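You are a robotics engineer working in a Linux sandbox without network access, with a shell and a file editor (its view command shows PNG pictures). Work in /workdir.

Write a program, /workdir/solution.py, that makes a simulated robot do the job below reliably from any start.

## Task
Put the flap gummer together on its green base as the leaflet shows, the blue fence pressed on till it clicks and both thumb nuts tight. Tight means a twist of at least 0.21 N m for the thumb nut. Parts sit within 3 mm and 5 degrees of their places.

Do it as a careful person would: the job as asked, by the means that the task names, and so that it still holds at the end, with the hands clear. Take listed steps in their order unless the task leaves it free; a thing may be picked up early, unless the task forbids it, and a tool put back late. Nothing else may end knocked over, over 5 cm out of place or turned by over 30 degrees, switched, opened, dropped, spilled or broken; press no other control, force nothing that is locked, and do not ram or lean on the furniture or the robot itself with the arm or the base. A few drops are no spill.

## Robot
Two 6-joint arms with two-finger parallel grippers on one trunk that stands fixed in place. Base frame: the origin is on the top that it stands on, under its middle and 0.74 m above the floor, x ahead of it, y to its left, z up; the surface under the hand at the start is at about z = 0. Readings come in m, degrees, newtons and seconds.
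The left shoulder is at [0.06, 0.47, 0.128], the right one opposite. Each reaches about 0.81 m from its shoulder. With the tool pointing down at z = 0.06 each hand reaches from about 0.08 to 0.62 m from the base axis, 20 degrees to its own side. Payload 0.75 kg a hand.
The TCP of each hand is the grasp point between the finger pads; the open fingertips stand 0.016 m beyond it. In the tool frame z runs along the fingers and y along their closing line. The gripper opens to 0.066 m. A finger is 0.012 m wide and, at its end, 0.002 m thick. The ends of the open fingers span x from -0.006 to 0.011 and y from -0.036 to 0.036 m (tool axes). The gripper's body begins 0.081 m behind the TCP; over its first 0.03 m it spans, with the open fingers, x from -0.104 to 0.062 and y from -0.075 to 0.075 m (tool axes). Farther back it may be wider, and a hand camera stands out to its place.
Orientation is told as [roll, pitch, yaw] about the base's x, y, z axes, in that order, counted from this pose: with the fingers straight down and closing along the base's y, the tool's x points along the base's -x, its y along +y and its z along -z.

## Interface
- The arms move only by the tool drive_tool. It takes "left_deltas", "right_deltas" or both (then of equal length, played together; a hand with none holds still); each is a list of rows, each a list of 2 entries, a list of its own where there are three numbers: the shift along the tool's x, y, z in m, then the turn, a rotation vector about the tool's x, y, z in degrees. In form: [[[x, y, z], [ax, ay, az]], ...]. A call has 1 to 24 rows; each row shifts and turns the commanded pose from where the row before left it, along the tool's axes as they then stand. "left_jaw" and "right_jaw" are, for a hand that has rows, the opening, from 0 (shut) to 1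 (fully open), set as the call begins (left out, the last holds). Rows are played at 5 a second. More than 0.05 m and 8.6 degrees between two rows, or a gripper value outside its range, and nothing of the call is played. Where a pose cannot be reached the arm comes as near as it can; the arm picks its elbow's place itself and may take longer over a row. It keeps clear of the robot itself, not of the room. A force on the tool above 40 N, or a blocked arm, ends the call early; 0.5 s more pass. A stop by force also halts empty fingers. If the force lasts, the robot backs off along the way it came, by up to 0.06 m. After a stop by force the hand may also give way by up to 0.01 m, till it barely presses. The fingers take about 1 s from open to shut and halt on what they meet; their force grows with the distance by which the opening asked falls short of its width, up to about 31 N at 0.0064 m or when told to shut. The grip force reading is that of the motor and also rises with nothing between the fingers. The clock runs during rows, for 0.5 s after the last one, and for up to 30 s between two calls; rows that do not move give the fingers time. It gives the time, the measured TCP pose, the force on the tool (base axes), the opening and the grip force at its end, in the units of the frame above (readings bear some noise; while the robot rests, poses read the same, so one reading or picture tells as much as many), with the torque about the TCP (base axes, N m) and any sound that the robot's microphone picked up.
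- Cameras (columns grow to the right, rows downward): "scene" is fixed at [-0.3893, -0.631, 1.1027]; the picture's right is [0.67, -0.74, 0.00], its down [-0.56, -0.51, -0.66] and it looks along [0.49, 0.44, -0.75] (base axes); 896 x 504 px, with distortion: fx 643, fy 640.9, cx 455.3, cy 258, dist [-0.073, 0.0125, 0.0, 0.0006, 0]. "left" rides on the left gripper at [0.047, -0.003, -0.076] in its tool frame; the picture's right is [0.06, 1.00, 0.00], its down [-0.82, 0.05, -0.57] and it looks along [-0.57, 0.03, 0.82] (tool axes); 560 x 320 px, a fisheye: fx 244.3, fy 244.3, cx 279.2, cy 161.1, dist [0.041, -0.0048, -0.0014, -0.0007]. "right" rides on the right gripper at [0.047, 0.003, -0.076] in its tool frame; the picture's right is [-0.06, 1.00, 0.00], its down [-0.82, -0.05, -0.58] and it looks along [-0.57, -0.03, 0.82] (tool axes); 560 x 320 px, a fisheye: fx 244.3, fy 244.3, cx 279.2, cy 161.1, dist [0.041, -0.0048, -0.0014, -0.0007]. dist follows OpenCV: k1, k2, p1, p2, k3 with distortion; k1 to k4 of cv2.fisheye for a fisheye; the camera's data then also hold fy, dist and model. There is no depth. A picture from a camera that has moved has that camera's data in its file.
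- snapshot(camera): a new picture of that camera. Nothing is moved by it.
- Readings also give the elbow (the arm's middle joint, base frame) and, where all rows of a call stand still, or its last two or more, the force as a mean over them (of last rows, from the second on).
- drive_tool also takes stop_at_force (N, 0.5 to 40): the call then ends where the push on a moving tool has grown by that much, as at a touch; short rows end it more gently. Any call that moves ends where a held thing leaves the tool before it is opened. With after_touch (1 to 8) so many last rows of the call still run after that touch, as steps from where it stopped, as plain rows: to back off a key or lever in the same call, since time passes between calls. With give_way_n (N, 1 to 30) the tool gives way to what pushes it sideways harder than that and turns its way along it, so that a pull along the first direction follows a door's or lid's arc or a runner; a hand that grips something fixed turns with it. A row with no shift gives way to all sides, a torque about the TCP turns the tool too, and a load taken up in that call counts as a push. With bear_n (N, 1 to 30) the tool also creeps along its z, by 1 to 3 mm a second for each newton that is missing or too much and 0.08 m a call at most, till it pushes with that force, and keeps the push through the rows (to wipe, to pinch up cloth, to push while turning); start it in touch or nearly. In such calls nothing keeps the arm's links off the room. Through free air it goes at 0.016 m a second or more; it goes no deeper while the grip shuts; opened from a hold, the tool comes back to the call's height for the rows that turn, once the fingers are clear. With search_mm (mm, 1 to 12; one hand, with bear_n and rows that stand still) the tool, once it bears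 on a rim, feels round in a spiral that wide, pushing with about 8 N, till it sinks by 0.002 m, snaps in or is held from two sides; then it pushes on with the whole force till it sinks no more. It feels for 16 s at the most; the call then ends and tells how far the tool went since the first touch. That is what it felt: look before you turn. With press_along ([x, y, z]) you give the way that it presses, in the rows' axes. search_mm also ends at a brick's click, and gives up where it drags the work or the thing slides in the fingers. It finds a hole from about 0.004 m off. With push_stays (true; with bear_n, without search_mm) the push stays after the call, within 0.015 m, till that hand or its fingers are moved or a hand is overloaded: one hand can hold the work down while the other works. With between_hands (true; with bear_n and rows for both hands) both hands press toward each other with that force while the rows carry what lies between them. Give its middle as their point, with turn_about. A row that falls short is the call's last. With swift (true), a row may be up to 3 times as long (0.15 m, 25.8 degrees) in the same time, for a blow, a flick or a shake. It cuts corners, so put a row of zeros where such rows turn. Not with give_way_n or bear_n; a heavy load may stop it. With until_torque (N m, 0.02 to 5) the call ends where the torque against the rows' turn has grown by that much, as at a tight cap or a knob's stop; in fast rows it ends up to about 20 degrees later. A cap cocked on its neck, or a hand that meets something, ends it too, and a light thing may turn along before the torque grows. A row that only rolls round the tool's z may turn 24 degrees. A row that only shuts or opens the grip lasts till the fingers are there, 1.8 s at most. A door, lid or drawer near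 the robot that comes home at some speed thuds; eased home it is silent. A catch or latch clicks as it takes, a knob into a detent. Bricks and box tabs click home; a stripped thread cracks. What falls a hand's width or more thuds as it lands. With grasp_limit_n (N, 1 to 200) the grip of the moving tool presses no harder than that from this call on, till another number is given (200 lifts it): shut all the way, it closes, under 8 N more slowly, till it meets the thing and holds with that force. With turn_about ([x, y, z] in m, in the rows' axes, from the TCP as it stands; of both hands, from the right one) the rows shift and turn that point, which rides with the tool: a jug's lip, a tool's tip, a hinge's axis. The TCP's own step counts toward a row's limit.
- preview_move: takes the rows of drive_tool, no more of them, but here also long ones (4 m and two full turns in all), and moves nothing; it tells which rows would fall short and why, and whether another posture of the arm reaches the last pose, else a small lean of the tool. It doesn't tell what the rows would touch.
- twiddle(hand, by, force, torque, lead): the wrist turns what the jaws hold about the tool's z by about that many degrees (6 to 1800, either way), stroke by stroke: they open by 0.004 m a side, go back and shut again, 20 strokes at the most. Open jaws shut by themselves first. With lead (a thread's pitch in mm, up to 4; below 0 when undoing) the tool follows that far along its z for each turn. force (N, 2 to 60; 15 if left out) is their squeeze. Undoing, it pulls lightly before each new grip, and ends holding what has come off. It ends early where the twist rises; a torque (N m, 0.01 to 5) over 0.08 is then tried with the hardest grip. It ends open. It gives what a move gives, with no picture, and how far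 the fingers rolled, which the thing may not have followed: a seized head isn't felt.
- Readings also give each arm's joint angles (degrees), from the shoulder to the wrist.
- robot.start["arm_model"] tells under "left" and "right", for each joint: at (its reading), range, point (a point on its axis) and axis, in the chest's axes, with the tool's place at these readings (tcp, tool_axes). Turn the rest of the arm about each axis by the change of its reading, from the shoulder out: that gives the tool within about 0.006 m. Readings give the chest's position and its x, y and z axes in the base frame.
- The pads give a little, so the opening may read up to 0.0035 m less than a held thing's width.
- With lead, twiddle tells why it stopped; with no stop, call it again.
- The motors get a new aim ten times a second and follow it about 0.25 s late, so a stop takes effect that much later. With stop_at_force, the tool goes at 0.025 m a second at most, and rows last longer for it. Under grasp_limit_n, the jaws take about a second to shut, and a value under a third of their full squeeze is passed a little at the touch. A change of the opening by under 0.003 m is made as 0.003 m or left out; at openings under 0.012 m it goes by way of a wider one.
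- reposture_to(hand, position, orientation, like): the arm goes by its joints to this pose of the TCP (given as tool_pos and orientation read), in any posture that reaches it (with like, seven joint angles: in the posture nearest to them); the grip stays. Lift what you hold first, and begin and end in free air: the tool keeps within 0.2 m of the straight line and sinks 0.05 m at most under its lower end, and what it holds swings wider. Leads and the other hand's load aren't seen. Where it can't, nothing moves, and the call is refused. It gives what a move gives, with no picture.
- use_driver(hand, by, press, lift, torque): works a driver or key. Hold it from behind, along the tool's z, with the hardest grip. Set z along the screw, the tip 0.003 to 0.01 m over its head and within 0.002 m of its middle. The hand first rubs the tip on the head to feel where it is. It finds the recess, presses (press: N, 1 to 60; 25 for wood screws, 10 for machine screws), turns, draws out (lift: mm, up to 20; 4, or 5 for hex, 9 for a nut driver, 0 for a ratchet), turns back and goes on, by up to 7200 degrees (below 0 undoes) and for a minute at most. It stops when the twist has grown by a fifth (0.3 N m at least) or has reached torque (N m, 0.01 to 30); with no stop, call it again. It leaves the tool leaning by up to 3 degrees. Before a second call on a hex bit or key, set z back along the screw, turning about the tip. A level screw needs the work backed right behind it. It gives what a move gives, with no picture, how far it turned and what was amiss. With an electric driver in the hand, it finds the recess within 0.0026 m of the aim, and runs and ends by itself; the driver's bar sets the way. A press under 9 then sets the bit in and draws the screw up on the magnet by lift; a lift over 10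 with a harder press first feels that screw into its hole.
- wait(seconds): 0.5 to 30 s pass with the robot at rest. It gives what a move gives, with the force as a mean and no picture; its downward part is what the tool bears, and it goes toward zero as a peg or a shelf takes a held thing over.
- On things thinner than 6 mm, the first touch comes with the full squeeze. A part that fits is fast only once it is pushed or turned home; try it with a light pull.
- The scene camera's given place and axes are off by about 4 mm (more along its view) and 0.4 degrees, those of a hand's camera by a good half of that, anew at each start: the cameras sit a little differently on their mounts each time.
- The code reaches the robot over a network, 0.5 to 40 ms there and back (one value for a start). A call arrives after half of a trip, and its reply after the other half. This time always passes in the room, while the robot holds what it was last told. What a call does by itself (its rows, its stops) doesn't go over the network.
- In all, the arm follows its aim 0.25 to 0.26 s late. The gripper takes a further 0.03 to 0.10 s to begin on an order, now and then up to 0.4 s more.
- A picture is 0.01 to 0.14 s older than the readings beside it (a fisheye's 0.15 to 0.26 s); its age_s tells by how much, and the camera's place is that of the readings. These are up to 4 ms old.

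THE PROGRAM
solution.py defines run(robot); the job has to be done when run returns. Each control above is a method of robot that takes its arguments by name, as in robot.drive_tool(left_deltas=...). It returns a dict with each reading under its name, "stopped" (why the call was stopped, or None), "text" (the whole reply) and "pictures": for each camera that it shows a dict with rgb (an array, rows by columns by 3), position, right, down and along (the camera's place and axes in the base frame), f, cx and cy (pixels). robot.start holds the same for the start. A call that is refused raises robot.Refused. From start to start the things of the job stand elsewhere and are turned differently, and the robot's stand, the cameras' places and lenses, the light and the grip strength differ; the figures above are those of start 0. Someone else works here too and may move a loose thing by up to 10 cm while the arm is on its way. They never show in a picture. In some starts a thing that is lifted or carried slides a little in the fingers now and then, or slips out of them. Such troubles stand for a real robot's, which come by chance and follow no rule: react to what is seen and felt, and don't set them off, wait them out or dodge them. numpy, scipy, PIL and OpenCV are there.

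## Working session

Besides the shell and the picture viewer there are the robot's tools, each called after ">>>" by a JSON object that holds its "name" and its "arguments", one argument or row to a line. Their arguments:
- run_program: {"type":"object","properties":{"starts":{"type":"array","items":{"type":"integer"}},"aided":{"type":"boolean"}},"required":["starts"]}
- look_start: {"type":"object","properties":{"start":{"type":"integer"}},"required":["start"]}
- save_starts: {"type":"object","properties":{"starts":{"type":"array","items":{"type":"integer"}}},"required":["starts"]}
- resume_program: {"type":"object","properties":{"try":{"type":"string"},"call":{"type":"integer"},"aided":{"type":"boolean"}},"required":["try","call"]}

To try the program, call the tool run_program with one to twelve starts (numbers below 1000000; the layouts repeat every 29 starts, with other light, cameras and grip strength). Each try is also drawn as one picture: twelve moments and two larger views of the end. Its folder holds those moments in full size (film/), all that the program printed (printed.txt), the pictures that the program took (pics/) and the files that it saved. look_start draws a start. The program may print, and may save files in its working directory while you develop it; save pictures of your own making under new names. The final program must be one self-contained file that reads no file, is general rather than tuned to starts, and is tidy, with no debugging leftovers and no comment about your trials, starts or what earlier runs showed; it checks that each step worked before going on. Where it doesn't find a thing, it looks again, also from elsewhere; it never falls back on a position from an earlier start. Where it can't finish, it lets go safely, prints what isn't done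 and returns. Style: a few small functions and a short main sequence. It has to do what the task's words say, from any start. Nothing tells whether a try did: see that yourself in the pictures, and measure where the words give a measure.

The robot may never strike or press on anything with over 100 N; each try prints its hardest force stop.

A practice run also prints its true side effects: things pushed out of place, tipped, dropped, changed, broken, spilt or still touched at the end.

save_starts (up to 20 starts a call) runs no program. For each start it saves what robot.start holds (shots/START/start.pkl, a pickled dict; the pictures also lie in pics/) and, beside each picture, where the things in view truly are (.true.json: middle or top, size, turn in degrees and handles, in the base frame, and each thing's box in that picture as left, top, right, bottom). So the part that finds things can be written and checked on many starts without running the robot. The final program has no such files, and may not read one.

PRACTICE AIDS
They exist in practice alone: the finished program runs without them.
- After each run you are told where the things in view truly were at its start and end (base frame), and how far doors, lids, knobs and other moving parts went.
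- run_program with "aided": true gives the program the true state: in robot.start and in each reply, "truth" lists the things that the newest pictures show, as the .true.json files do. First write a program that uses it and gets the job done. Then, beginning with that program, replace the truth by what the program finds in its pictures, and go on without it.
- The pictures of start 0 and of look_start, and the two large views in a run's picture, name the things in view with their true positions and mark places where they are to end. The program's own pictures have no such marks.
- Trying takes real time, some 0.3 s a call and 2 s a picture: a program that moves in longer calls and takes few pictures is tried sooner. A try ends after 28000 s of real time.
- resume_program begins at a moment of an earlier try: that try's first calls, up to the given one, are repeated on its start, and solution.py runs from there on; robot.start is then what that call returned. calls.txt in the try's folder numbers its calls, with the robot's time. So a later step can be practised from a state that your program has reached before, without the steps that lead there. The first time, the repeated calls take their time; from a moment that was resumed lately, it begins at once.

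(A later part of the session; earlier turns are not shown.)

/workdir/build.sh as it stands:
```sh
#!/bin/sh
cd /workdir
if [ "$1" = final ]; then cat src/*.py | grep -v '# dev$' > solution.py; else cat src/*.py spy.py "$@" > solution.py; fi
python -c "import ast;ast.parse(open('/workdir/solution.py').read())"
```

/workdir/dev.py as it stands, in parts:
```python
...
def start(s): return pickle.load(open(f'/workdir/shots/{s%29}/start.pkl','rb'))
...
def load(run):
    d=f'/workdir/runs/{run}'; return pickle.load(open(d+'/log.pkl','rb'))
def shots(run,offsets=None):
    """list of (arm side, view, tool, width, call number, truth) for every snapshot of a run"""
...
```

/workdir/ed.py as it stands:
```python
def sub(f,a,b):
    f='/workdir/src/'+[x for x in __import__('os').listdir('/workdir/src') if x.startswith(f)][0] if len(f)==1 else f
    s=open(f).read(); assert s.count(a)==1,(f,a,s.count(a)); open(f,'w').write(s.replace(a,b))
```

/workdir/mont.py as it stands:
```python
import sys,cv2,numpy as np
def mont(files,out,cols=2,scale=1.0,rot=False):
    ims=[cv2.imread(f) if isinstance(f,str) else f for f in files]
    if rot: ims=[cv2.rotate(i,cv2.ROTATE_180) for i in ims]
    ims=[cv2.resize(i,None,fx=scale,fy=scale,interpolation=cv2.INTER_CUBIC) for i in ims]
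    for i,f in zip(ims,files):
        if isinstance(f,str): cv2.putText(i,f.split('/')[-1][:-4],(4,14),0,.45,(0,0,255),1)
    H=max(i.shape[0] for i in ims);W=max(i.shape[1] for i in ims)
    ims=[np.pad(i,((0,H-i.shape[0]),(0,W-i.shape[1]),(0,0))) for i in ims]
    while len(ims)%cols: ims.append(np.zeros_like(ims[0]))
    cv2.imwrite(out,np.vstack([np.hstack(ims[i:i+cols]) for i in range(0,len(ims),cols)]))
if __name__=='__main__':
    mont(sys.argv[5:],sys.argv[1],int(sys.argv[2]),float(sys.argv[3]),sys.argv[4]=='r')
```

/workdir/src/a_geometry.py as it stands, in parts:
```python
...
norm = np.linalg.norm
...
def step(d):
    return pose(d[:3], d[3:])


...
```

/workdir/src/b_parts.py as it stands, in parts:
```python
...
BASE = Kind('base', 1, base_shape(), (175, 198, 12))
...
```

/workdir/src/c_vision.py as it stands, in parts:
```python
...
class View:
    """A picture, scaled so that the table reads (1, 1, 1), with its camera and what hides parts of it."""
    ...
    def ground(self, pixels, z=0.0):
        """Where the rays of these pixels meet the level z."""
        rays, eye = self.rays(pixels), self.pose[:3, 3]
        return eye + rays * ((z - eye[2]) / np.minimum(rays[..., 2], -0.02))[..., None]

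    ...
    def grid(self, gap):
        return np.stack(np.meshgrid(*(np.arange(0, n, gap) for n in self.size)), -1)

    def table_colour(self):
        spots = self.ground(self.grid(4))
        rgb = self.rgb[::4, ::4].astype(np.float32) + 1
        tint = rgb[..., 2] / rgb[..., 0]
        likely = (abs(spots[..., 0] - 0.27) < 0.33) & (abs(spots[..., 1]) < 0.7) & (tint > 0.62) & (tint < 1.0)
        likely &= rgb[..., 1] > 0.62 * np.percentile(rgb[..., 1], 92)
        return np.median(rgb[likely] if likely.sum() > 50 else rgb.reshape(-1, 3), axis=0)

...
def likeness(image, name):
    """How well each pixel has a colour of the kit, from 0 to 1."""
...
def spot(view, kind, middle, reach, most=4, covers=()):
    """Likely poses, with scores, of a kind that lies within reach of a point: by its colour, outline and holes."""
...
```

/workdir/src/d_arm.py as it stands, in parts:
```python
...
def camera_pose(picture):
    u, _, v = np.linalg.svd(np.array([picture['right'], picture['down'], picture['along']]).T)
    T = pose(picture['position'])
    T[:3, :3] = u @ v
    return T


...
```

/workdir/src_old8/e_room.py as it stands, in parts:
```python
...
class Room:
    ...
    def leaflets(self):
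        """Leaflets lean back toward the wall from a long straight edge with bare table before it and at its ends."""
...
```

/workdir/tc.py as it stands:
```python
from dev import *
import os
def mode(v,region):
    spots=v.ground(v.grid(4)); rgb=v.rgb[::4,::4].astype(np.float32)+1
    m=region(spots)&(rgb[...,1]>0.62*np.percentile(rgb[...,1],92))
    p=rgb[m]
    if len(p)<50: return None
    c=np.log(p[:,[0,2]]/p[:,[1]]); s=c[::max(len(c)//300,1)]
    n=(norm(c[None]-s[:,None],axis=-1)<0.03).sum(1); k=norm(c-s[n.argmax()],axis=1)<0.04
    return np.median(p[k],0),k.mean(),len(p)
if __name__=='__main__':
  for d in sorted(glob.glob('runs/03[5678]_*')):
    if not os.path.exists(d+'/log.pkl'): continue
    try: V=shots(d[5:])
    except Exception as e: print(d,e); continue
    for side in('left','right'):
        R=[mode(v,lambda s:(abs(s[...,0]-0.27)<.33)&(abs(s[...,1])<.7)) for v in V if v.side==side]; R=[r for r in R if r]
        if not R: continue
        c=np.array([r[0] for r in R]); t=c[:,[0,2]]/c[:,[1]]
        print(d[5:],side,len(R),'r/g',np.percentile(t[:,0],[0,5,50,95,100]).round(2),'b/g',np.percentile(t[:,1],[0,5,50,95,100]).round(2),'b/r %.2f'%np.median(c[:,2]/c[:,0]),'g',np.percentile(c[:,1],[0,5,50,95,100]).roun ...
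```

```bash
cd /workdir && cp -r src src_old10 && python - <<'E'
from ed import sub
sub('c','''        spots = self.ground(self.grid(4))
        rgb = self.rgb[::4, ::4].astype(np.float32) + 1
        tint = rgb[..., 2] / rgb[..., 0]
        likely = (abs(spots[..., 0] - 0.27) < 0.33) & (abs(spots[..., 1]) < 0.7) & (tint > 0.62) & (tint < 1.0)
        likely &= rgb[..., 1] > 0.62 * np.percentile(rgb[..., 1], 92)
        return np.median(rgb[likely] if likely.sum() > 50 else rgb.reshape(-1, 3), axis=0)
''','''        """The commonest tint among the light pixels, above all of those that show the table before the leaflets."""
        rgb = self.rgb[::4, ::4].reshape(-1, 3).astype(np.float32) + 1
        x, y, _ = self.ground(self.grid(4)).reshape(-1, 3).T
        light = rgb[:, 1] > 0.62 * np.percentile(rgb[:, 1], 92)
        rgb, weight = rgb[light], np.where((abs(x - 0.22) < 0.24) & (abs(y) < 0.7), 1, 0.1)[light]
        tints = np.log(rgb / rgb[:, 1:2])
        near = norm(tints - tints[::len(tints) // 100 + 1, None], axis=-1) < 0.04
        return np.median(rgb[near[(near @ weight).argmax()]], axis=0)
''')
sub('c','''        self.slopes = {}
''','')
sub('c','''    def slope(self, blur):
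        """Colour gradients along the columns and rows, scaled to the height of a step."""
        if blur not in self.slopes:
            soft = cv2.GaussianBlur(self.image, (0, 0), blur) * np.hypot(blur, 1.3) * 2.5 / 8
            self.slopes[blur] = np.stack([cv2.Sobel(soft, -1, 1, 0), cv2.Sobel(soft, -1, 0, 1)], 2)
        return self.slopes[blur]
''','''    @lru_cache(maxsize=6)
    def slope(self, blur):
        """Colour gradients along the columns and rows, scaled to the height of a step."""
        soft = cv2.GaussianBlur(self.image, (0, 0), blur) * np.float32(np.hypot(blur, 1.3) * 2.5 / 8)
        return np.stack([cv2.Sobel(soft, -1, 1, 0), cv2.Sobel(soft, -1, 0, 1)], 2)
''')
sub('a','from functools import cached_property','from functools import cached_property, lru_cache')
E
cat > tcam.py <<'E'
from dev import *
def stats(v):
    g=v.rgb[...,1].astype(np.float32); m=likeness(cv2.GaussianBlur(v.image,(0,0),2),'table')>0.8; m=cv2.erode(m.astype(np.uint8),np.ones((7,7)))>0
    noise=np.median(abs(g-cv2.GaussianBlur(g,(0,0),2))[m])*1.48 if m.any() else -1
    a=cv2.GaussianBlur(g,(0,0),.6); b=cv2.GaussianBlur(g,(0,0),2.0)
    ga,gb=(np.hypot(cv2.Sobel(x,-1,1,0),cv2.Sobel(x,-1,0,1)) for x in (a,b))
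    return m.mean(),noise,np.percentile(ga,99)/np.percentile(gb,99)
for s in [*range(1000,1080)]:
    st=pickle.load(open(f'shots/{s}/start.pkl','rb')); out=[]
    for cam in('left','right','scene'):
        p=st['pictures'][cam]; v=View(p,camera_pose(p)); c=v.table_colour()
        out.append('%s r%.2f b%.2f g%3d t%.2f n%.1f s%.2f'%(cam[0],c[0]/c[1],c[2]/c[1],c[1],*stats(v)))
    g=spot(v,BASE,np.array([.3,0]),.4)
    tr=[t for t in json.load(open(f'shots/{s}/pics/000_scene.true.json')) if 'base' in t['name']] if 0 else None
    print(s,' | '.join(out),[(round(float(x),2),*(T[:2,3]*1000).round().astype(int).tolist()) for x,T in g[:1]],flush=True)
E
timeout 560 python tcam.py
```

```text
1000 l r1.06 b0.86 g176 t0.20 n2.3 s2.03 | r r1.03 b0.88 g182 t0.25 n2.0 s1.87 | s r0.99 b0.90 g197 t0.14 n1.8 s2.14 [(0.61, 291, 24)]
1001 l r1.09 b0.86 g181 t0.21 n2.1 s1.99 | r r1.12 b0.83 g197 t0.26 n1.9 s1.87 | s r1.09 b0.84 g196 t0.13 n3.0 s2.37 [(0.52, 275, 106)]
1002 l r0.96 b0.93 g161 t0.20 n1.9 s2.00 | r r1.03 b0.91 g156 t0.21 n1.7 s1.93 | s r1.08 b0.89 g191 t0.11 n1.8 s2.07 [(0.83, 242, 7)]
1003 l r1.05 b0.82 g158 t0.20 n1.6 s1.78 | r r1.09 b0.81 g164 t0.22 n2.0 s1.85 | s r1.01 b0.85 g162 t0.20 n2.9 s2.31 [(0.32, 291, 24)]
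1004 l r1.04 b0.85 g155 t0.19 n2.7 s2.12 | r r1.07 b0.86 g150 t0.24 n2.5 s2.04 | s r1.05 b0.88 g180 t0.11 n2.8 s1.97 [(0.77, 242, -9)]
1005 l r0.99 b0.88 g185 t0.18 n2.4 s1.82 | r r1.03 b0.87 g173 t0.27 n2.2 s1.91 | s r1.01 b0.88 g139 t0.13 n1.5 s2.05 [(0.63, 291, 41)]
1006 l r0.99 b0.90 g163 t0.22 n1.4 s1.82 | r r0.96 b0.91 g162 t0.28 n1.7 s1.63 | s r0.99 b0.91 g151 t0.22 n2.2 s2.39 [(0.53, 242, -9)]
1007 l r1.02 b0.82 g133 t0.17 n1.7 s2.16 | r r1.04 b0.85 g170 t0.23 n2.3 s2.07 | s r1.04 b0.84 g152 t0.12 n2.2 s2.26 [(0.78, 291, 73)]
1008 l r1.07 b0.86 g152 t0.20 n2.2 s2.18 | r r1.02 b0.90 g162 t0.24 n1.2 s1.66 | s r0.96 b1.01 g218 t0.61 n2.4 s1.95 []
1009 l r1.04 b0.85 g167 t0.23 n1.7 s1.95 | r r1.05 b0.87 g146 t0.25 n2.3 s1.73 | s r1.05 b0.88 g166 t0.11 n1.6 s2.10 [(0.81, 225, 7)]
1010 l r1.05 b0.86 g167 t0.18 n1.7 s2.01 | r r1.02 b0.88 g177 t0.28 n2.5 s2.11 | s r1.08 b0.84 g196 t0.20 n2.8 s2.29 [(0.74, 275, 57)]
1011 l r0.98 b0.91 g146 t0.17 n2.0 s2.03 | r r1.02 b0.89 g165 t0.27 n1.6 s1.81 | s r1.01 b0.90 g158 t0.08 n2.6 s2.20 [(0.41, 275, 73)]
1012 l r0.99 b0.90 g140 t0.17 n2.5 s2.08 | r r1.04 b0.90 g163 t0.21 n1.5 s1.66 | s r0.99 b0.91 g164 t0.13 n2.7 s2.04 [(0.81, 242, 7)]
1013 l r1.10 b0.83 g173 t0.20 n1.9 s1.87 | r r1.10 b0.83 g155 t0.29 n1.7 s1.72 | s r1.07 b0.84 g197 t0.19 n3.0 s2.40 [(0.75, 275, 57)]
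1014 l r1.00 b0.90 g190 t0.22 n1.8 s1.71 | r r1.02 b0.91 g195 t0.25 n2.4 s2.01 | s r1.01 b0.93 g193 t0.12 n2.0 s2.06 [(0.72, 225, -42)]
1015 l r0.98 b0.91 g164 t0.19 n2.2 s1.89 | r r0.99 b0.91 g151 t0.25 n1.4 s1.69 | s r0.99 b0.93 g161 t0.09 n1.6 s1.98 [(0.72, 275, 24)]
1016 l r1.03 b0.86 g133 t0.21 n1.9 s1.86 | r r1.01 b0.89 g177 t0.21 n1.4 s1.72 | s r1.01 b0.90 g155 t0.17 n2.2 s2.15 [(0.79, 225, 90)]
1017 l r1.02 b0.86 g154 t0.16 n2.6 s2.03 | r r1.01 b0.88 g164 t0.24 n1.9 s1.80 | s r1.02 b0.86 g177 t0.22 n2.5 s2.15 [(0.82, 308, 206)]
1018 l r1.05 b0.85 g169 t0.19 n2.1 s2.09 | r r1.03 b0.87 g166 t0.23 n1.3 s1.71 | s r1.02 b0.85 g156 t0.24 n1.9 s2.32 [(0.83, 291, 41)]
1019 l r1.04 b0.83 g139 t0.20 n2.2 s1.95 | r r1.02 b0.86 g162 t0.23 n1.9 s2.02 | s r1.02 b0.86 g169 t0.13 n1.7 s2.05 [(0.83, 308, 24)]
1020 l r1.05 b0.90 g192 t0.17 n1.7 s1.65 | r r1.02 b0.86 g206 t0.25 n1.8 s1.85 | s r1.06 b0.89 g187 t0.09 n1.8 s2.05 [(0.76, 225, 41)]
1021 l r1.14 b0.82 g180 t0.19 n1.9 s1.70 | r r1.07 b0.86 g203 t0.27 n2.3 s1.81 | s r1.10 b0.85 g182 t0.12 n2.4 s2.36 [(0.59, 291, 73)]
1022 l r0.99 b0.90 g144 t0.17 n2.1 s1.88 | r r1.04 b0.87 g194 t0.27 n2.1 s1.86 | s r1.01 b0.89 g200 t0.09 n1.8 s2.00 [(0.84, 275, 57)]
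1023 l r1.11 b0.82 g169 t0.18 n1.7 s1.90 | r r1.11 b0.80 g213 t0.23 n2.3 s1.98 | s r1.13 b0.83 g173 t0.13 n2.0 s2.16 [(0.7, 291, 7)]
1024 l r1.02 b0.90 g147 t0.21 n2.0 s1.83 | r r1.03 b0.88 g171 t0.22 n2.3 s1.76 | s r0.94 b0.93 g188 t0.11 n2.5 s2.35 []
1025 l r1.04 b0.89 g172 t0.18 n2.3 s1.84 | r r1.04 b0.90 g209 t0.24 n1.7 s1.84 | s r1.06 b0.88 g186 t0.14 n2.8 s2.02 [(0.8, 225, 140)]
1026 l r1.03 b0.88 g173 t0.21 n2.3 s2.02 | r r0.99 b0.87 g165 t0.23 n1.8 s2.01 | s r1.01 b0.87 g180 t0.20 n2.8 s2.36 [(0.63, 275, 41)]
1027 l r1.04 b0.81 g134 t0.22 n1.4 s1.65 | r r1.04 b0.84 g135 t0.20 n1.5 s1.83 | s r1.02 b0.85 g178 t0.14 n3.1 s2.26 [(0.75, 242, -9)]
1028 l r1.07 b0.86 g173 t0.18 n2.2 s2.05 | r r1.05 b0.84 g185 t0.25 n1.8 s1.87 | s r1.06 b0.88 g178 t0.08 n2.3 s2.03 [(0.33, 291, 24)]
1029 l r1.05 b0.87 g159 t0.21 n2.5 s1.99 | r r1.02 b0.89 g200 t0.27 n1.5 s1.77 | s r1.05 b0.84 g176 t0.14 n2.8 s2.04 [(0.81, 291, -9)]
1030 l r1.06 b0.89 g162 t0.21 n2.4 s1.95 | r r1.05 b0.89 g160 t0.23 n1.9 s2.06 | s r1.00 b0.94 g174 t0.11 n2.1 s2.21 [(0.71, 275, 106)]
1031 l r1.02 b0.85 g163 t0.20 n2.0 s1.88 | r r0.94 b0.90 g174 t0.21 n2.1 s1.99 | s r1.02 b0.88 g156 t0.13 n1.9 s2.17 [(0.75, 225, 41)]
1032 l r0.99 b0.86 g160 t0.20 n1.7 s1.83 | r r1.03 b0.87 g180 t0.22 n2.0 s2.07 | s r1.04 b0.84 g150 t0.21 n2.3 s2.16 [(0.34, 291, 24)]
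1033 l r1.10 b0.81 g129 t0.18 n2.7 s2.06 | r r1.08 b0.82 g213 t0.23 n3.2 s2.00 | s r1.07 b0.82 g174 t0.14 n2.5 s2.16 [(0.81, 242, 7)]
1034 l r1.03 b0.89 g159 t0.19 n2.9 s2.03 | r r1.04 b0.90 g169 t0.27 n2.1 s1.92 | s r1.03 b0.89 g174 t0.22 n2.6 s2.36 [(0.42, 291, 57)]
1035 l r1.09 b0.84 g152 t0.21 n1.7 s2.05 | r r1.01 b0.87 g156 t0.25 n2.7 s1.95 | s r1.09 b0.85 g164 t0.21 n2.3 s2.17 [(0.68, 258, -9)]
1036 l r1.06 b0.86 g148 t0.19 n1.4 s1.81 | r r1.11 b0.84 g160 t0.24 n1.8 s1.90 | s r1.11 b0.85 g176 t0.14 n2.9 s2.24 [(0.83, 291, 57)]
1037 l r1.04 b0.88 g190 t0.18 n3.2 s2.16 | r r1.03 b0.89 g208 t0.25 n1.6 s1.79 | s r1.01 b0.91 g189 t0.11 n2.3 s2.26 [(0.79, 275, 140)]
1038 l r1.11 b0.82 g154 t0.23 n2.1 s1.98 | r r1.03 b0.87 g178 t0.24 n2.5 s1.99 | s r1.04 b0.85 g168 t0.23 n1.9 s2.06 [(0.67, 258, 24)]
1039 l r1.04 b0.84 g152 t0.18 n1.9 s2.20 | r r1.03 b0.87 g194 t0.28 n2.3 s1.97 | s r1.09 b0.79 g176 t0.21 n1.7 s2.20 [(0.71, 291, 57)]
1040 l r1.10 b0.84 g128 t0.19 n1.4 s1.82 | r r1.09 b0.84 g146 t0.23 n1.6 s1.87 | s r1.06 b0.85 g154 t0.14 n2.2 s2.29 [(0.81, 291, 41)]
1041 l r1.05 b0.85 g147 t0.20 n2.6 s1.83 | r r1.04 b0.83 g203 t0.18 n2.0 s2.02 | s r0.93 b1.01 g175 t0.54 n2.3 s2.21 []
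1042 l r1.10 b0.84 g171 t0.20 n2.1 s1.90 | r r1.07 b0.84 g153 t0.28 n1.5 s1.68 | s r1.06 b0.85 g154 t0.11 n2.3 s2.27 [(0.75, 291, 41)]
1043 l r1.10 b0.80 g147 t0.20 n2.6 s1.66 | r r1.07 b0.83 g149 t0.22 n2.1 s2.17 | s r1.10 b0.81 g129 t0.19 n1.6 s2.26 [(0.83, 242, 24)]
1044 l r1.06 b0.87 g157 t0.21 n2.1 s1.85 | r r1.16 b0.85 g166 t0.26 n1.8 s1.84 | s r1.06 b0.87 g143 t0.12 n2.2 s2.19 [(0.76, 275, -25)]
1045 l r1.09 b0.82 g158 t0.21 n1.6 s1.93 | r r1.03 b0.85 g165 t0.20 n1.7 s2.09 | s r1.02 b0.86 g175 t0.17 n2.4 s2.33 [(0.76, 225, 90)]
1046 l r0.97 b0.91 g148 t0.17 n2.3 s2.13 | r r1.00 b0.92 g180 t0.24 n1.9 s2.12 | s r0.98 b0.92 g145 t0.17 n2.8 s2.19 [(0.77, 308, 189)]
1047 l r1.04 b0.82 g135 t0.20 n1.8 s2.08 | r r1.04 b0.83 g158 t0.23 n2.3 s2.18 | s r1.04 b0.82 g138 t0.13 n2.3 s2.31 [(0.73, 291, 41)]
1048 l r1.00 b0.86 g128 t0.20 n1.9 s1.91 | r r0.98 b0.89 g148 t0.24 n1.4 s1.83 | s r0.98 b0.87 g157 t0.12 n2.1 s2.27 [(0.73, 291, 41)]
1049 l r1.06 b0.84 g164 t0.17 n1.8 s1.92 | r r1.09 b0.82 g171 t0.24 n2.0 s1.82 | s r1.01 b0.86 g173 t0.11 n1.8 s2.08 [(0.78, 242, 57)]
1050 l r1.08 b0.82 g173 t0.19 n2.0 s1.84 | r r1.08 b0.81 g153 t0.25 n2.0 s1.82 | s r1.07 b0.84 g150 t0.15 n2.5 s2.22 [(0.8, 275, 57)]
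1051 l r1.05 b0.85 g155 t0.17 n1.4 s1.79 | r r1.06 b0.85 g183 t0.29 n2.0 s1.87 | s r1.04 b0.85 g193 t0.11 n2.0 s2.05 [(0.82, 291, 57)]
1052 l r1.06 b0.87 g172 t0.19 n2.4 s1.82 | r r1.01 b0.88 g179 t0.22 n2.0 s2.00 | s r1.04 b0.88 g184 t0.08 n1.8 s1.95 [(0.71, 275, 73)]
1053 l r1.01 b0.86 g155 t0.22 n1.8 s1.71 | r r1.00 b0.86 g188 t0.25 n1.5 s1.67 | s r1.02 b0.85 g174 t0.10 n2.0 s2.11 [(0.77, 275, 41)]
1054 l r1.12 b0.82 g173 t0.20 n1.6 s1.82 | r r1.11 b0.83 g200 t0.23 n1.5 s1.84 | s r1.07 b0.82 g205 t0.13 n2.4 s2.32 [(0.8, 242, 140)]
1055 l r1.05 b0.86 g160 t0.20 n1.9 s1.98 | r r1.07 b0.89 g184 t0.23 n2.5 s2.11 | s r1.09 b0.86 g148 t0.12 n2.2 s2.38 [(0.81, 275, 57)]
1056 l r1.04 b0.87 g139 t0.21 n2.5 s2.00 | r r1.02 b0.90 g173 t0.20 n2.0 s1.94 | s r1.03 b0.88 g191 t0.20 n2.5 s2.24 [(0.81, 275, 7)]
1057 l r1.04 b0.83 g169 t0.18 n1.6 s1.88 | r r1.05 b0.82 g220 t0.24 n2.1 s1.88 | s r1.05 b0.83 g170 t0.09 n2.4 s2.25 [(0.75, 275, 57)]
1058 l r1.02 b0.86 g152 t0.20 n1.6 s1.97 | r r1.04 b0.87 g183 t0.26 n2.3 s2.12 | s r1.01 b0.89 g159 t0.08 n1.9 s2.26 [(0.81, 275, 7)]
1059 l r1.05 b0.85 g151 t0.20 n1.4 s1.74 | r r1.07 b0.83 g161 t0.24 n2.2 s1.85 | s r1.04 b0.89 g150 t0.09 n1.8 s2.11 [(0.73, 275, 106)]
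1060 l r1.07 b0.84 g164 t0.19 n2.1 s1.67 | r r1.05 b0.86 g170 t0.25 n1.9 s1.98 | s r1.13 b0.82 g151 t0.20 n2.0 s2.24 [(0.78, 225, -9)]
1061 l r1.07 b0.87 g171 t0.20 n1.8 s1.95 | r r1.08 b0.87 g161 t0.22 n1.3 s1.71 | s r1.10 b0.85 g143 t0.09 n1.8 s2.22 [(0.63, 275, 73)]
1062 l r1.07 b0.85 g192 t0.18 n2.1 s1.77 | r r1.10 b0.85 g215 t0.23 n1.9 s1.87 | s r1.07 b0.83 g187 t0.18 n2.8 s2.23 [(0.79, 242, 7)]
1063 l r1.05 b0.88 g164 t0.19 n1.6 s1.83 | r r1.06 b0.88 g157 t0.25 n2.5 s2.09 | s r1.06 b0.88 g155 t0.22 n2.9 s2.39 [(0.41, 291, 73)]
1064 l r0.96 b0.89 g132 t0.21 n1.2 s1.72 | r r1.06 b0.85 g157 t0.24 n2.4 s1.78 | s r1.04 b0.86 g165 t0.12 n2.8 s2.21 [(0.66, 242, -9)]
1065 l r1.07 b0.89 g150 t0.16 n1.7 s1.82 | r r1.05 b0.87 g162 t0.25 n2.4 s1.94 | s r1.02 b0.91 g152 t0.14 n2.1 s2.15 [(0.76, 291, 24)]
1066 l r1.04 b0.84 g164 t0.20 n2.4 s1.80 | r r1.04 b0.85 g169 t0.23 n2.6 s2.31 | s r1.05 b0.86 g175 t0.14 n1.9 s1.99 [(0.78, 275, 140)]
1067 l r1.02 b0.91 g176 t0.24 n2.1 s2.12 | r r1.04 b0.90 g181 t0.24 n2.1 s1.84 | s r1.02 b0.92 g190 t0.19 n2.7 s2.35 [(0.63, 242, -9)]
1068 l r1.01 b0.90 g147 t0.17 n2.5 s2.16 | r r1.02 b0.91 g176 t0.26 n1.8 s1.91 | s r0.96 b1.04 g188 t0.58 n1.7 s2.10 []
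1069 l r1.12 b0.82 g144 t0.18 n1.8 s1.71 | r r1.09 b0.84 g160 t0.24 n1.4 s1.74 | s r1.09 b0.84 g151 t0.22 n1.9 s2.10 [(0.67, 308, 57)]
1070 l r1.06 b0.88 g157 t0.18 n2.2 s2.03 | r r1.03 b0.91 g144 t0.20 n2.0 s2.18 | s r1.04 b0.88 g156 t0.26 n2.3 s2.29 [(0.76, 242, -9)]
1071 l r1.06 b0.86 g169 t0.21 n2.1 s2.01 | r r1.04 b0.87 g183 t0.28 n2.6 s2.08 | s r0.98 b1.01 g176 t0.58 n1.3 s1.93 []
1072 l r1.05 b0.82 g129 t0.21 n1.4 s1.88 | r r1.03 b0.86 g148 t0.23 n2.4 s2.05 | s r1.03 b0.86 g161 t0.20 n2.2 s2.16 [(0.58, 258, -9)]
1073 l r1.08 b0.85 g144 t0.19 n2.9 s2.12 | r r1.06 b0.91 g152 t0.26 n1.9 s2.01 | s r1.08 b0.85 g172 t0.08 n3.0 s2.20 [(0.65, 275, 24)]
1074 l r1.06 b0.87 g156 t0.23 n2.7 s2.15 | r r1.07 b0.87 g189 t0.20 n2.3 s2.18 | s r0.99 b0.90 g182 t0.17 n2.1 s2.16 [(0.85, 242, 106)]
1075 l r1.04 b0.88 g161 t0.16 n2.3 s2.20 | r r1.08 b0.87 g172 t0.25 n2.1 s2.30 | s r1.02 b0.87 g158 t0.14 n1.8 s2.13 [(0.79, 275, 189)]
1076 l r1.03 b0.86 g198 t0.20 n1.7 s1.85 | r r1.04 b0.86 g207 t0.24 n1.7 s1.91 | s r1.02 b0.86 g204 t0.17 n1.7 s2.08 [(0.81, 291, 57)]
1077 l r1.00 b0.91 g182 t0.20 n2.6 s1.88 | r r1.02 b0.88 g188 t0.24 n1.7 s1.82 | s r1.04 b0.87 g188 t0.21 n2.0 s2.00 [(0.68, 275, 41)]
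1078 l r1.04 b0.87 g143 t0.17 n2.0 s2.11 | r r0.99 b0.90 g159 t0.25 n2.4 s1.87 | s r1.03 b0.88 g178 t0.18 n1.7 s1.91 [(0.82, 225, 24)]
1079 l r1.08 b0.82 g170 t0.14 n1.9 s1.63 | r r1.06 b0.84 g193 t0.20 n1.8 s1.89 | s r1.04 b0.86 g184 t0.07 n2.2 s2.15 [(0.64, 275, 57)]
```

```bash
cd /workdir && python - <<'E'
from ed import sub
sub('c','''"""The commonest tint among the light pixels, above all of those that show the table before the leaflets."""''','''"""The commonest tint among the light pixels; those count most that look at the middle of the table."""''')
sub('c','''np.where((abs(x - 0.22) < 0.24) & (abs(y) < 0.7), 1, 0.1)[light]''','''1 / (1 + ((x[light] - 0.25) / 0.25) ** 4 + (y[light] / 0.5) ** 4)''')
E
cat > tc2.py <<'E'
from dev import *
import os
from tc import mode
bad=0
for s in [*range(29),*range(1000,1080)]:
    st=pickle.load(open(f'shots/{s}/start.pkl','rb')); C=[]
    for cam in('left','right','scene'):
        p=st['pictures'][cam]; v=View(p,camera_pose(p)); c=v.table_colour(); C.append(c/c[1])
        if c[2]/c[1]>0.95: print(s,cam,c)
    if not spot(v,BASE,np.array([.3,0]),.4): print(s,'no base')
for d in sorted(glob.glob('runs/03[78]_*'))[::2]+['runs/038_start83']:
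    if not os.path.exists(d+'/log.pkl'): continue
    V=shots(d[5:])
    for side in('left','right'):
        t=time.time(); c=np.array([v.table_colour() for v in V if v.side==side]); dt=(time.time()-t)/len(c); t=c[:,[0,2]]/c[:,[1]]
        g=np.array([(mode(v,lambda s:(abs(s[...,0]-0.27)<.33)&(abs(s[...,1])<.7)) or [[1,1,1]])[0][1] for v in V if v.side==side])
        print(d[5:],side,len(c),'max tint dev',abs(t-np.median(t,0)).max(0).round(3),'g ratio',np.percentile(c[:,1]/g,[0,50,100]).round(2),'%.3f s'%dt,flush=True)
E
timeout 560 python tc2.py
```

```text
5 no base
19 no base
23 scene [164. 167. 159.]
1024 no base
037_start58 left 104 max tint dev [0.012 0.01 ] g ratio [0.88 1.   1.04] 0.012 s
037_start58 right 90 max tint dev [0.012 0.013] g ratio [0.99 1.   1.02] 0.012 s
037_start60 left 155 max tint dev [0.013 0.018] g ratio [0.93 0.99 1.01] 0.012 s
037_start60 right 19 max tint dev [0.005 0.01 ] g ratio [0.97 0.99 1.  ] 0.012 s
037_start64 left 122 max tint dev [0.043 0.025] g ratio [0.96 1.   1.05] 0.013 s
037_start64 right 68 max tint dev [0.007 0.009] g ratio [0.99 1.   1.01] 0.014 s
037_start67 left 116 max tint dev [0.011 0.016] g ratio [0.85 1.   1.02] 0.013 s
037_start67 right 68 max tint dev [0.008 0.01 ] g ratio [0.98 1.   1.01] 0.013 s
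038_start70 left 107 max tint dev [0.015 0.016] g ratio [0.94 1.   1.01] 0.013 s
038_start70 right 83 max tint dev [0.007 0.014] g ratio [0.93 1.   1.04] 0.014 s
038_start72 left 121 max tint dev [0.009 0.011] g ratio [0.88 1.   1.01] 0.014 s
038_start72 right 79 max tint dev [0.007 0.018] g ratio [0.99 1.   1.02] 0.013 s
038_start82 left 110 max tint dev [0.012 0.012] g ratio [0.96 1.   1.01] 0.013 s
038_start82 right 73 max tint dev [0.008 0.014] g ratio [0.85 1.   1.01] 0.015 s
038_start84 left 109 max tint dev [0.011 0.013] g ratio [0.93 1.   1.03] 0.013 s
038_start84 right 65 max tint dev [0.009 0.019] g ratio [0.99 1.   1.01] 0.014 s
038_start86 left 109 max tint dev [0.014 0.019] g ratio [0.98 1.   1.06] 0.011 s
038_start86 right 78 max tint dev [0.006 0.009] g ratio [0.99 1.   1.01] 0.012 s
038_start83 left 4 max tint dev [0.006 0.006] g ratio [0.99 1.   1.  ] 0.012 s
038_start83 right 12 max tint dev [0.006 0.007] g ratio [0.99 0.99 1.01] 0.012 s
```

```bash
cd /workdir && cat slips.py; python slips.py 2>&1 | tail -60 | cut -c1-260
```

```text
import sys,pickle,glob,re,numpy as np
for d in sorted(glob.glob('runs/*/printed.txt')):
    if d.split('/')[1]<(sys.argv[1] if len(sys.argv)>1 else '0'): continue
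    txt=open(d).read()
    if 'left the tool' not in txt and 'slipped out' not in txt: continue
    st,log=pickle.load(open(d.replace('printed.txt','log.pkl'),'rb'))
    L=txt.split('\n'); first=int(L[0].split()[0]) if 'base [' not in txt[:3000] and 'offsets' not in txt else 0
    for i,l in enumerate(L):
        if '!!' in l and 'left the tool' in l:
            n=int(l.split()[0]); mv=[x for x in L[:i] if 'MOVE' in x][-1]; w=int([x for x in L[:i] if ' width ' in x][-1].split()[0])
            if n>len(log): continue
            name=re.search(r'MOVE (.*?) (left|right)',mv); side=name[2]; name=name[1]
            r=log[n-1][2]; r0=log[w-1][2]
            def near(r,p): 
                t=[t for t in r.get('truth') or [] if t['name']==name]
                return min(t,key=lambda t:np.linalg.norm(np.array(t['centre'][:2])-p[:2])) if t else None
            p=np.array(r[side+'_tool_pos']); 
            before=[t['centre'] for t in r0['truth'] if t['name']==name]
            after=[t for t in log[min(n+4,len(log)-1)][2]['truth'] if t['name']==name and min(np.linalg.norm(np.array(t['centre'])-b) for b in before)>0.002]
            print(d.split('/')[1],n,name,'dt %.1f'%(r['t']-r0['t']),'calls',n-w,'from',r0[side+'_tool_pos'],'tool',p,[(t['centre'],t['tilt']) for t in after], r.get('heard'))
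016_start12 102 bearing block dt 2.0 calls 1 from [0.4173, -0.0924, 0.0403] tool [ 0.4178 -0.0926  0.0867] [] None
016_start12 402 bearing block dt 2.0 calls 1 from [0.2214, -0.1859, 0.0395] tool [ 0.2206 -0.1867  0.0974] [([0.217, -0.194, 0.018], 0)] None
017_start1 573 thumb nut dt 5.7 calls 3 from [0.1194, -0.1054, 0.0271] tool [ 0.2162 -0.0608  0.0788] [([0.219, -0.048, 0.008], 0)] None
017_start22 121 bearing block dt 1.7 calls 1 from [0.1151, 0.2067, 0.0363] tool [0.1173 0.2068 0.0957] [([0.1, 0.173, 0.018], 0)] None
017_start22 265 feed board dt 4.3 calls 3 from [0.4024, 0.5584, 0.0201] tool [0.394  0.3417 0.1695] [([0.392, 0.386, 0.01], 0)] None
020_start5 68 paste pan dt 1.9 calls 1 from [0.1375, 0.2843, 0.0284] tool [0.1369 0.2838 0.0913] [([0.127, 0.287, 0.011], 0)] None
023_start15 584 tie bar dt 4.2 calls 3 from [0.4672, 0.1518, 0.016] tool [0.4165 0.1515 0.1637] [([0.453, 0.162, 0.005], 0)] None
025_start21 471 rubber roller dt 1.6 calls 1 from [0.6055, 0.4306, 0.0255] tool [0.6051 0.4307 0.0764] [([0.623, 0.428, 0.018], 55)] None
025_start23 234 gumming roller dt 1.5 calls 1 from [0.3146, 0.2266, 0.0308] tool [0.3129 0.2271 0.0798] [([0.313, 0.228, 0.019], 23)] None
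025_start24 406 bearing block dt 4.9 calls 4 from [0.1887, -0.0055, 0.0418] tool [0.3102 0.093  0.1935] [([0.256, 0.021, 0.09], 90)] None
025_start25 109 paste pan dt 1.7 calls 1 from [0.4325, 0.2483, 0.0297] tool [0.433  0.2486 0.0899] [([0.435, 0.238, 0.011], 0)] None
025_start25 367 bearing block dt 1.9 calls 1 from [0.4398, 0.0232, 0.0458] tool [0.4402 0.0227 0.091 ] [([0.455, 0.034, 0.018], 0)] None
037_start65 485 rubber roller dt 1.8 calls 1 from [0.1344, 0.0073, 0.0254] tool [0.1352 0.0063 0.0863] [([0.122, 0.002, 0.018], 39)] None
037_start65 657 thumb nut dt 1.6 calls 1 from [0.4695, -0.1855, 0.0202] tool [ 0.4706 -0.1852  0.076 ] [] None
037_start69 132 paste pan dt 7.5 calls 4 from [0.4073, 0.4584, 0.027] tool [0.3113 0.0185 0.1214] [([0.306, 0.054, 0.028], 7)] thud
037_start69 430 bearing block dt 6.2 calls 4 from [0.3986, -0.1429, 0.0405] tool [ 0.1965 -0.0008  0.0952] [([0.171, 0.004, 0.018], 0)] None
037_start69 519 rubber roller dt 1.7 calls 1 from [0.6325, 0.3599, 0.0276] tool [0.6337 0.3595 0.0908] [([0.655, 0.369, 0.018], 75)] None
038_start70 680 thumb nut dt 1.9 calls 1 from [0.4131, -0.067, 0.0158] tool [ 0.4126 -0.067   0.0768] [] None
038_start71 198 gumming roller dt 1.9 calls 1 from [0.1137, 0.2052, 0.0279] tool [0.115  0.2063 0.086 ] [([0.087, 0.199, 0.019], 74)] None
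038_start71 603 tie bar dt 2.1 calls 1 from [0.4532, 0.1912, 0.0174] tool [0.453  0.1906 0.0797] [] None
038_start72 181 bearing block dt 1.8 calls 1 from [0.1568, 0.0234, 0.0429] tool [0.1579 0.022  0.0948] [([0.156, 0.028, 0.018], 0)] None
038_start77 259 feed board dt 6.8 calls 4 from [0.4004, 0.5214, 0.0207] tool [0.3028 0.1923 0.1815] [([0.341, 0.226, 0.013], 4)] None
038_start77 416 bearing block dt 5.9 calls 4 from [0.1915, 0.0271, 0.0383] tool [0.2432 0.0902 0.1721] [([0.198, 0.044, 0.025], 13)] None
038_start82 377 bearing block dt 8.5 calls 6 from [0.4829, -0.202, 0.0389] tool [ 0.1882 -0.0441  0.099 ] [([0.179, -0.042, 0.018], 0)] None
038_start85 241 feed board dt 6.6 calls 4 from [0.6323, 0.3993, 0.0188] tool [0.5492 0.3831 0.2   ] [([0.459, 0.389, 0.006], 175)] thud
```

```bash
cd /workdir && cat tl.py bad.sh; python tl.py 038_start85 'feed board' | cut -c1-220 | head -40; ./bad.sh 038_start85 | cut -c1-220 | head -40
```

```text
"""tl.py RUN name [from to]: timeline of the truth of things with that name, when it changes"""
import sys,pickle
st,log=pickle.load(open(f'/workdir/runs/{sys.argv[1]}/log.pkl','rb')); last=None
lo,hi=(int(sys.argv[3]),int(sys.argv[4])) if len(sys.argv)>3 else (0,1e9)
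for n,(name,kw,r) in enumerate(log,1):
    if isinstance(r,dict) and r.get('truth') and lo<=n<=hi:
        now=sorted((*[round(c*1000) for c in t['centre']],t['yaw'],t.get('tilt')) for t in r['truth'] if any(w in t['name'] for w in sys.argv[2].split(',')))
        if now and now!=last: print(n,name,*now); last=now
#!/bin/sh
# only the lines of ins.py that show something out of the ordinary
python /workdir/ins.py "$@" | python -c "
import sys,re
for l in sys.stdin:
    l=l.rstrip()
    odd=l.startswith('==') or '***' in l or l.count(' S ')>2 or l.count(' d(')>1 or l.count('| base')>1 or 'WIDE' in l or 'rake' in l or l.count('^')>4 or (' fenc ' in l and 'seat' in l and 'snap' not in l) or re.search(r' -[1-9]\d\.\d (seat|relay)',l) or ('tigh' in l and 'slip' in l) or ('seat' in l and '| base' not in l)
    if odd: print(l[:260])
"
1 reposture_to (630, 398, 10, 87.0, 0)
237 drive_tool (631, 398, 10, 87.0, 0)
238 drive_tool (632, 398, 71, 87.0, 0)
240 reposture_to (632, 398, 69, 87.0, 0)
241 drive_tool (459, 389, 6, 95.0, 175)
309 drive_tool (458, 389, 65, 96.0, 175)
310 snapshot (459, 389, 65, 96.0, 175)
311 reposture_to (460, 389, 65, 95.0, 175)
312 drive_tool (112, 277, 60, -10.0, 179)
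314 drive_tool (111, 277, 10, -10.0, 180)
315 drive_tool (111, 276, 5, -10.0, 175)
316 drive_tool (111, 276, 6, -10.0, 175)
329 drive_tool (111, 276, 6, -11.0, 175)
330 drive_tool (111, 276, 66, -11.0, 176)
332 reposture_to (111, 276, 67, -11.0, 176)
333 drive_tool (251, 53, 89, -90.0, 179)
335 drive_tool (252, 50, 68, -90.0, 179)
337 drive_tool (251, 51, 59, -90.0, 178)
338 drive_tool (252, 51, 54, -90.0, 179)
339 drive_tool (252, 51, 52, -90.0, 179)
341 drive_tool (252, 50, 52, -90.0, 179)
342 drive_tool (252, 50, 52, -90.0, 180)
426 drive_tool (252, 50, 52, -90.0, 179)
429 drive_tool (252, 50, 53, -90.0, 179)
431 drive_tool (252, 49, 53, -90.0, 178)
433 drive_tool (252, 49, 52, -90.0, 180)
441 drive_tool (252, 49, 52, -90.0, 179)
445 drive_tool (253, 49, 52, -90.0, 179)
446 drive_tool (253, 49, 53, -90.0, 179)
448 drive_tool (253, 49, 52, -90.0, 180)
455 drive_tool (253, 49, 52, -90.0, 179)
456 drive_tool (252, 49, 52, -90.0, 179)
462 drive_tool (252, 49, 52, -90.0, 180)
494 drive_tool (252, 49, 53, -90.0, 179)
497 drive_tool (252, 49, 53, -90.0, 178)
500 drive_tool (252, 49, 53, -90.0, 179)
501 drive_tool (252, 49, 52, -91.0, 180)
510 drive_tool (252, 49, 52, -90.0, 179)
511 drive_tool (252, 49, 52, -91.0, 179)
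512 drive_tool (252, 49, 53, -91.0, 179)
== 038_start85
227 feed l -1.3 seat <thud>
   *** the left arm stopped: stopped in row 6 (left hand): the held thing left the tool; the commanded pose is now th
   *** the feed board has been moved
   *** the fingers missed the feed board
276 feed l -5.6 seat
   *** the fingers missed the feed board
   *** the feed board has been moved
402 fenc l -1.5 seat ^ ^ d(-1.3,2.5) ^ ^ d(0.1,0.2) ^ ^ d(0.0,1.9)
   *** the paper fence does not go onto its guides v-1.1
473 fenc l -0.2 seat ^ ^ d(0.6,0.0) ^ ^ d(-0.8,0.7) ^ ^ d(-1.1,2.7)
   *** the paper fence does not go onto its guides v-0.4
540 fenc l -0.2 seat ^ ^ d(-0.7,0.8) ^ ^ d(-1.1,1.3) ^ ^ d(-1.2,0.9)
   *** the paper fence does not go onto its guides v-0.9
611 fenc l -1.5 seat ^ ^ d(1.4,0.3) ^ ^ d(0.0,1.6) ^ ^ d(-0.2,1.2)
   *** the paper fence does not go onto its guides v-2.7
683 fenc l -1.5 seat ^ ^ d(0.5,-0.1) ^ ^ d(0.4,0.4) ^ ^ d(-0.1,1.0)
   *** the paper fence does not go onto its guides v-1.6
756 fenc l -1.5 seat ^ ^ d(0.3,1.1) ^ ^ d(-0.8,1.9) ^ ^ d(-0.7,1.3)
   *** the paper fence does not go onto its guides
   *** giving up on the paper fence; not done: fill paper fence, fill bearing block, fill bearing block, fill rubber  v-1.0
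   *** cpu 115 calls 830
```

```bash
cd /workdir && ./build.sh
```

```text
(no output)
```

>>> {"name": "run_program", "arguments": {
  "starts": [79,83,87,88,89,90,91,92,93,94],
  "aided": true
}}

```text
start 79: the program ran to its end; ended at 1244 s after 877 calls; force stops 0; side effects: none; picture: runs/043_start79/film.png
truly, at the start (base frame, m): paste pan middle [0.41, 0.311, 0.011], turned -93.0 degrees; bearing block middle [0.188, -0.034, 0.018], turned 49.0 degrees; bearing block middle [0.213, -0.269, 0.018], turned 20.0 degrees; bearing block middle [0.116, 0.005, 0.018], turned -178.0 degrees; bearing block middle [0.327, -0.274, 0.018], turned 95.0 degrees; gumming roller middle [0.141, 0.159, 0.019], turned -152.0 degrees; rubber roller middle [0.609, 0.427, 0.018], turned -81.0 degrees; feed board middle [0.448, 0.52, 0.01], turned 89.0 degrees; delivery board middle [0.535, 0.437, 0.005], turned 87.0 degrees; bearing cap middle [0.279, 0.201, 0.008], turned -133.0 degrees; bearing cap middle [0.327, -0.155, 0.008], turned -82.0 degrees; tie bar middle [0.483, 0.165, 0.005], turned -85.0 degrees; paper fence middle [0.428, -0.092, 0.008], turned -76.0 degrees; thumb nut middle [0.409, -0.223, 0.008], turned -140.0 degrees; thumb nut middle [0.127, -0.09, 0.008], turned -76.0 degrees; roller rest middle [0.282, 0.335, 0.018], turned -90.0 degrees
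truly, at the end (base frame, m): paste pan middle [0.312, 0.05, 0.023], turned -90.0 degrees; bearing block middle [0.312, 0.122, 0.03], turned -90.0 degrees; bearing block middle [0.312, -0.022, 0.03], turned -90.0 degrees; bearing block middle [0.312, -0.023, 0.067], turned -90.0 degrees; bearing block middle [0.313, 0.123, 0.067], turned 90.0 degrees; gumming roller middle [0.312, 0.042, 0.044], turned -90.0 degrees; rubber roller middle [0.313, 0.049, 0.08], turned -90.0 degrees; feed board middle [0.252, 0.049, 0.062], turned -90.0 degrees; delivery board middle [0.372, 0.05, 0.057], turned -90.0 degrees; bearing cap middle [0.313, 0.122, 0.093], turned 90.0 degrees; bearing cap middle [0.312, -0.022, 0.093], turned -90.0 degrees; tie bar middle [0.331, 0.049, 0.106], turned -90.0 degrees; paper fence middle [0.253, 0.107, 0.07], turned -90.0 degrees; thumb nut middle [0.331, 0.122, 0.118], turned 174.0 degrees; thumb nut middle [0.331, -0.022, 0.118], turned 146.0 degrees; letter g block middle [0.377, -0.375, 0.012], turned -83.0 degrees
 0.3 0.4 | 0.0 -0.0 0.0] aim [-1.1 1.8 -0.4 | -0.1 -0.2 0.0]
 851 !! drive_tool F [0.4, 1.3, 1.1] {'stopped': 'stopped in row 3 (right hand): the torque grew by the amount asked; the commanded pose is now the measured one', 'stopped in row 3 (right hand)': 'the torque grew by the amount asked; the commanded pose is now the measured one'}
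 852   stroke -134.0 0.0 0.0294 True
 853    opened [-0.0 0.5 -0.2 | -0.2 0.0 -0.0] 0.0
 857 MOVE tighten nut right score 0 turn
 862    base 0.80 653 [-0.1 0.1 -0.0 | 0.0 0.0 0.0]
 862    nut 0.79 [0.2 0.4 1.3 | -0.0 0.0 0.0] aim [-2.0 -1.8 29.9 | -0.1 0.1 -0.0]
 864    base 0.84 627 [-0.1 -0.0 -0.0 | 0.1 -0.0 -0.0]
 864    nut 0.81 [0.1 0.5 0.8 | -0.0 0.0 0.0] aim [-0.8 -0.4 19.0 | -0.1 0.0 -0.0]
 866    base 0.82 560 [-0.2 -0.5 -0.1 | 0.1 0.1 -0.0]
 866    nut 0.75 [0.1 0.4 0.7 | -0.0 0.0 0.0] aim [0.2 -0.3 0.6 | 0.1 0.0 0.0]
 870   twists [0.3  0.36 0.46] idle 0.06 w 0.0294  33.0
 871    opened [-0.8 -0.0 0.2 | -0.0 -0.2 0.9] 0.1
                                                                                                                                                                                                                                                                                                                                                                                                                                                                                                                                                                                                                                                                                                                                                                                                                                                                                                                                                                                                                                                                                                                                                                                                                                                                                                                                                                                                                                                                                                                                                            cpu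 118 calls 877

start 83: the program ran to its end; ended at 1235 s after 849 calls; force stops 0; side effects: none; picture: runs/043_start83/film.png
truly, at the start (base frame, m): paste pan middle [0.436, 0.225, 0.011], turned 97.0 degrees; bearing block middle [0.11, 0.042, 0.018], turned -3.0 degrees; bearing block middle [0.456, 0.037, 0.018], turned -64.0 degrees; bearing block middle [0.401, -0.286, 0.018], turned 62.0 degrees; bearing block middle [0.456, 0.101, 0.018], turned -98.0 degrees; gumming roller middle [0.104, 0.181, 0.019], turned -65.0 degrees; rubber roller middle [0.645, 0.323, 0.018], turned -57.0 degrees; feed board middle [0.307, 0.528, 0.01], turned -149.0 degrees; delivery board middle [0.522, 0.455, 0.005], turned -76.0 degrees; bearing cap middle [0.399, -0.082, 0.008], turned -68.0 degrees; bearing cap middle [0.111, -0.077, 0.008], turned 83.0 degrees; tie bar middle [0.497, 0.244, 0.005], turned -89.0 degrees; paper fence middle [0.214, -0.293, 0.008], turned -157.0 degrees; thumb nut middle [0.268, -0.195, 0.008], turned -67.0 degrees; thumb nut middle [0.164, 0.049, 0.008], turned -159.0 degrees; blue spacer middle [0.277, -0.365, 0.01], turned -89.0 degrees
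truly, at the end (base frame, m): paste pan middle [0.312, 0.049, 0.023], turned 90.0 degrees; bearing block middle [0.312, -0.022, 0.067], turned -90.0 degrees; bearing block middle [0.312, 0.122, 0.067], turned 90.0 degrees; bearing block middle [0.312, -0.022, 0.03], turned -90.0 degrees; bearing block middle [0.313, 0.122, 0.03], turned -90.0 degrees; gumming roller middle [0.312, 0.042, 0.044], turned -90.0 degrees; rubber roller middle [0.312, 0.05, 0.08], turned -90.0 degrees; feed board middle [0.252, 0.05, 0.062], turned -90.0 degrees; delivery board middle [0.373, 0.05, 0.057], turned -90.0 degrees; bearing cap middle [0.312, 0.123, 0.093], turned -90.0 degrees; bearing cap middle [0.312, -0.022, 0.093], turned -90.0 degrees; tie bar middle [0.331, 0.05, 0.106], turned -90.0 degrees; paper fence middle [0.252, 0.108, 0.07], turned 90.0 degrees; thumb nut middle [0.331, -0.022, 0.118], turned 84.0 degrees; thumb nut middle [0.331, 0.122, 0.118], turned -115.0 degrees; letter g block middle [0.377, -0.375, 0.012], turned -83.0 degrees
0.1 -0.0 0.0] aim [0.7 -0.5 -2.2 | 0.3 0.2 0.0]
 821 !! drive_tool F [0.3, -0.8, 0.1] {'stopped': 'stopped in row 18 (right hand): the torque grew by the amount asked; the commanded pose is now the measured one', 'stopped in row 18 (right hand)': 'the torque grew by the amount asked; the commanded pose is now the measured one'}
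 822   stroke 80.0 -0.01 0.03 True
 823    opened [0.1 -1.0 -0.1 | 0.3 0.0 0.0] 0.0
 828 MOVE tighten nut right score 0 turn
 833    base 0.82 675 [0.2 -0.1 -0.2 | -0.2 -0.3 0.0]
 833    nut 0.82 [0.1 -0.1 0.4 | -0.0 0.0 -0.0] aim [-1.7 -1.4 32.4 | -0.1 -0.1 0.0]
 835    base 0.85 637 [-0.2 -0.1 -0.3 | -0.1 -0.2 0.0]
 835    nut 0.84 [-0.1 -0.1 -0.1 | 0.0 -0.0 -0.0] aim [-0.4 0.6 19.2 | 0.0 0.0 0.0]
 837    base 0.83 564 [-0.2 -0.2 -0.1 | -0.1 -0.2 0.1]
 837    nut 0.81 [-0.2 -0.3 -0.5 | 0.0 -0.0 -0.0] aim [0.2 0.4 0.2 | 0.0 0.0 0.0]
 842   twists [0.22 0.26 0.34 0.44] idle 0.06 w 0.0295  33.1
 843    opened [-1.2 1.5 -0.5 | -0.3 -0.3 0.5] 0.1
                                                                                                                                                                                                                                                                                                                                                                                                                                                                                                                                                                                                                                                                                                                                                                                                                                                                                                                                                                                                                                                                                                                                                                                                                                                                                                                                                                                                                                                                                                                                                            cpu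 111 calls 849

start 87: the program ran to its end; ended at 1415 s after 1003 calls; force stops 0; side effects: none; picture: runs/043_start87/film.png
truly, at the start (base frame, m): paste pan middle [0.393, 0.221, 0.011], turned -101.0 degrees; bearing block middle [0.193, -0.211, 0.018], turned -76.0 degrees; bearing block middle [0.434, -0.018, 0.018], turned -172.0 degrees; bearing block middle [0.116, -0.027, 0.018], turned -172.0 degrees; bearing block middle [0.33, -0.198, 0.018], turned 66.0 degrees; gumming roller middle [0.589, 0.28, 0.028], turned -42.0 degrees; rubber roller middle [0.22, 0.276, 0.03], turned -100.0 degrees; feed board middle [0.31, 0.463, 0.01], turned -124.0 degrees; delivery board middle [0.579, 0.281, 0.005], turned -50.0 degrees; bearing cap middle [0.427, -0.218, 0.008], turned 86.0 degrees; bearing cap middle [0.037, -0.179, 0.008], turned -64.0 degrees; tie bar middle [0.498, 0.1, 0.005], turned -96.0 degrees; paper fence middle [0.375, -0.379, 0.008], turned -90.0 degrees; thumb nut middle [0.113, -0.206, 0.008], turned 162.0 degrees; thumb nut middle [0.294, -0.335, 0.008], turned -180.0 degrees; roller rest middle [0.184, 0.282, 0.018], turned -100.0 degrees
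truly, at the end (base frame, m): paste pan middle [0.312, -0.001, 0.023], turned -90.0 degrees; bearing block middle [0.312, 0.073, 0.067], turned -90.0 degrees; bearing block middle [0.313, 0.071, 0.03], turned -90.0 degrees; bearing block middle [0.312, -0.073, 0.067], turned -90.0 degrees; bearing block middle [0.312, -0.072, 0.03], turned -90.0 degrees; gumming roller middle [0.312, -0.008, 0.044], turned -90.0 degrees; rubber roller middle [0.312, -0.001, 0.08], turned -90.0 degrees; feed board middle [0.252, -0.001, 0.062], turned -90.0 degrees; delivery board middle [0.372, -0.001, 0.057], turned -90.0 degrees; bearing cap middle [0.313, 0.073, 0.093], turned -90.0 degrees; bearing cap middle [0.312, -0.073, 0.093], turned -90.0 degrees; tie bar middle [0.331, -0.001, 0.106], turned -90.0 degrees; paper fence middle [0.252, 0.057, 0.07], turned -90.0 degrees; thumb nut middle [0.331, 0.072, 0.118], turned -107.0 degrees; thumb nut middle [0.331, -0.072, 0.118], turned -111.0 degrees; letter g block middle [0.377, -0.425, 0.012], turned -83.0 degrees
 -0.0 -0.0 -0.0] aim [-0.7 3.0 0.5 | -0.1 -0.2 0.0]
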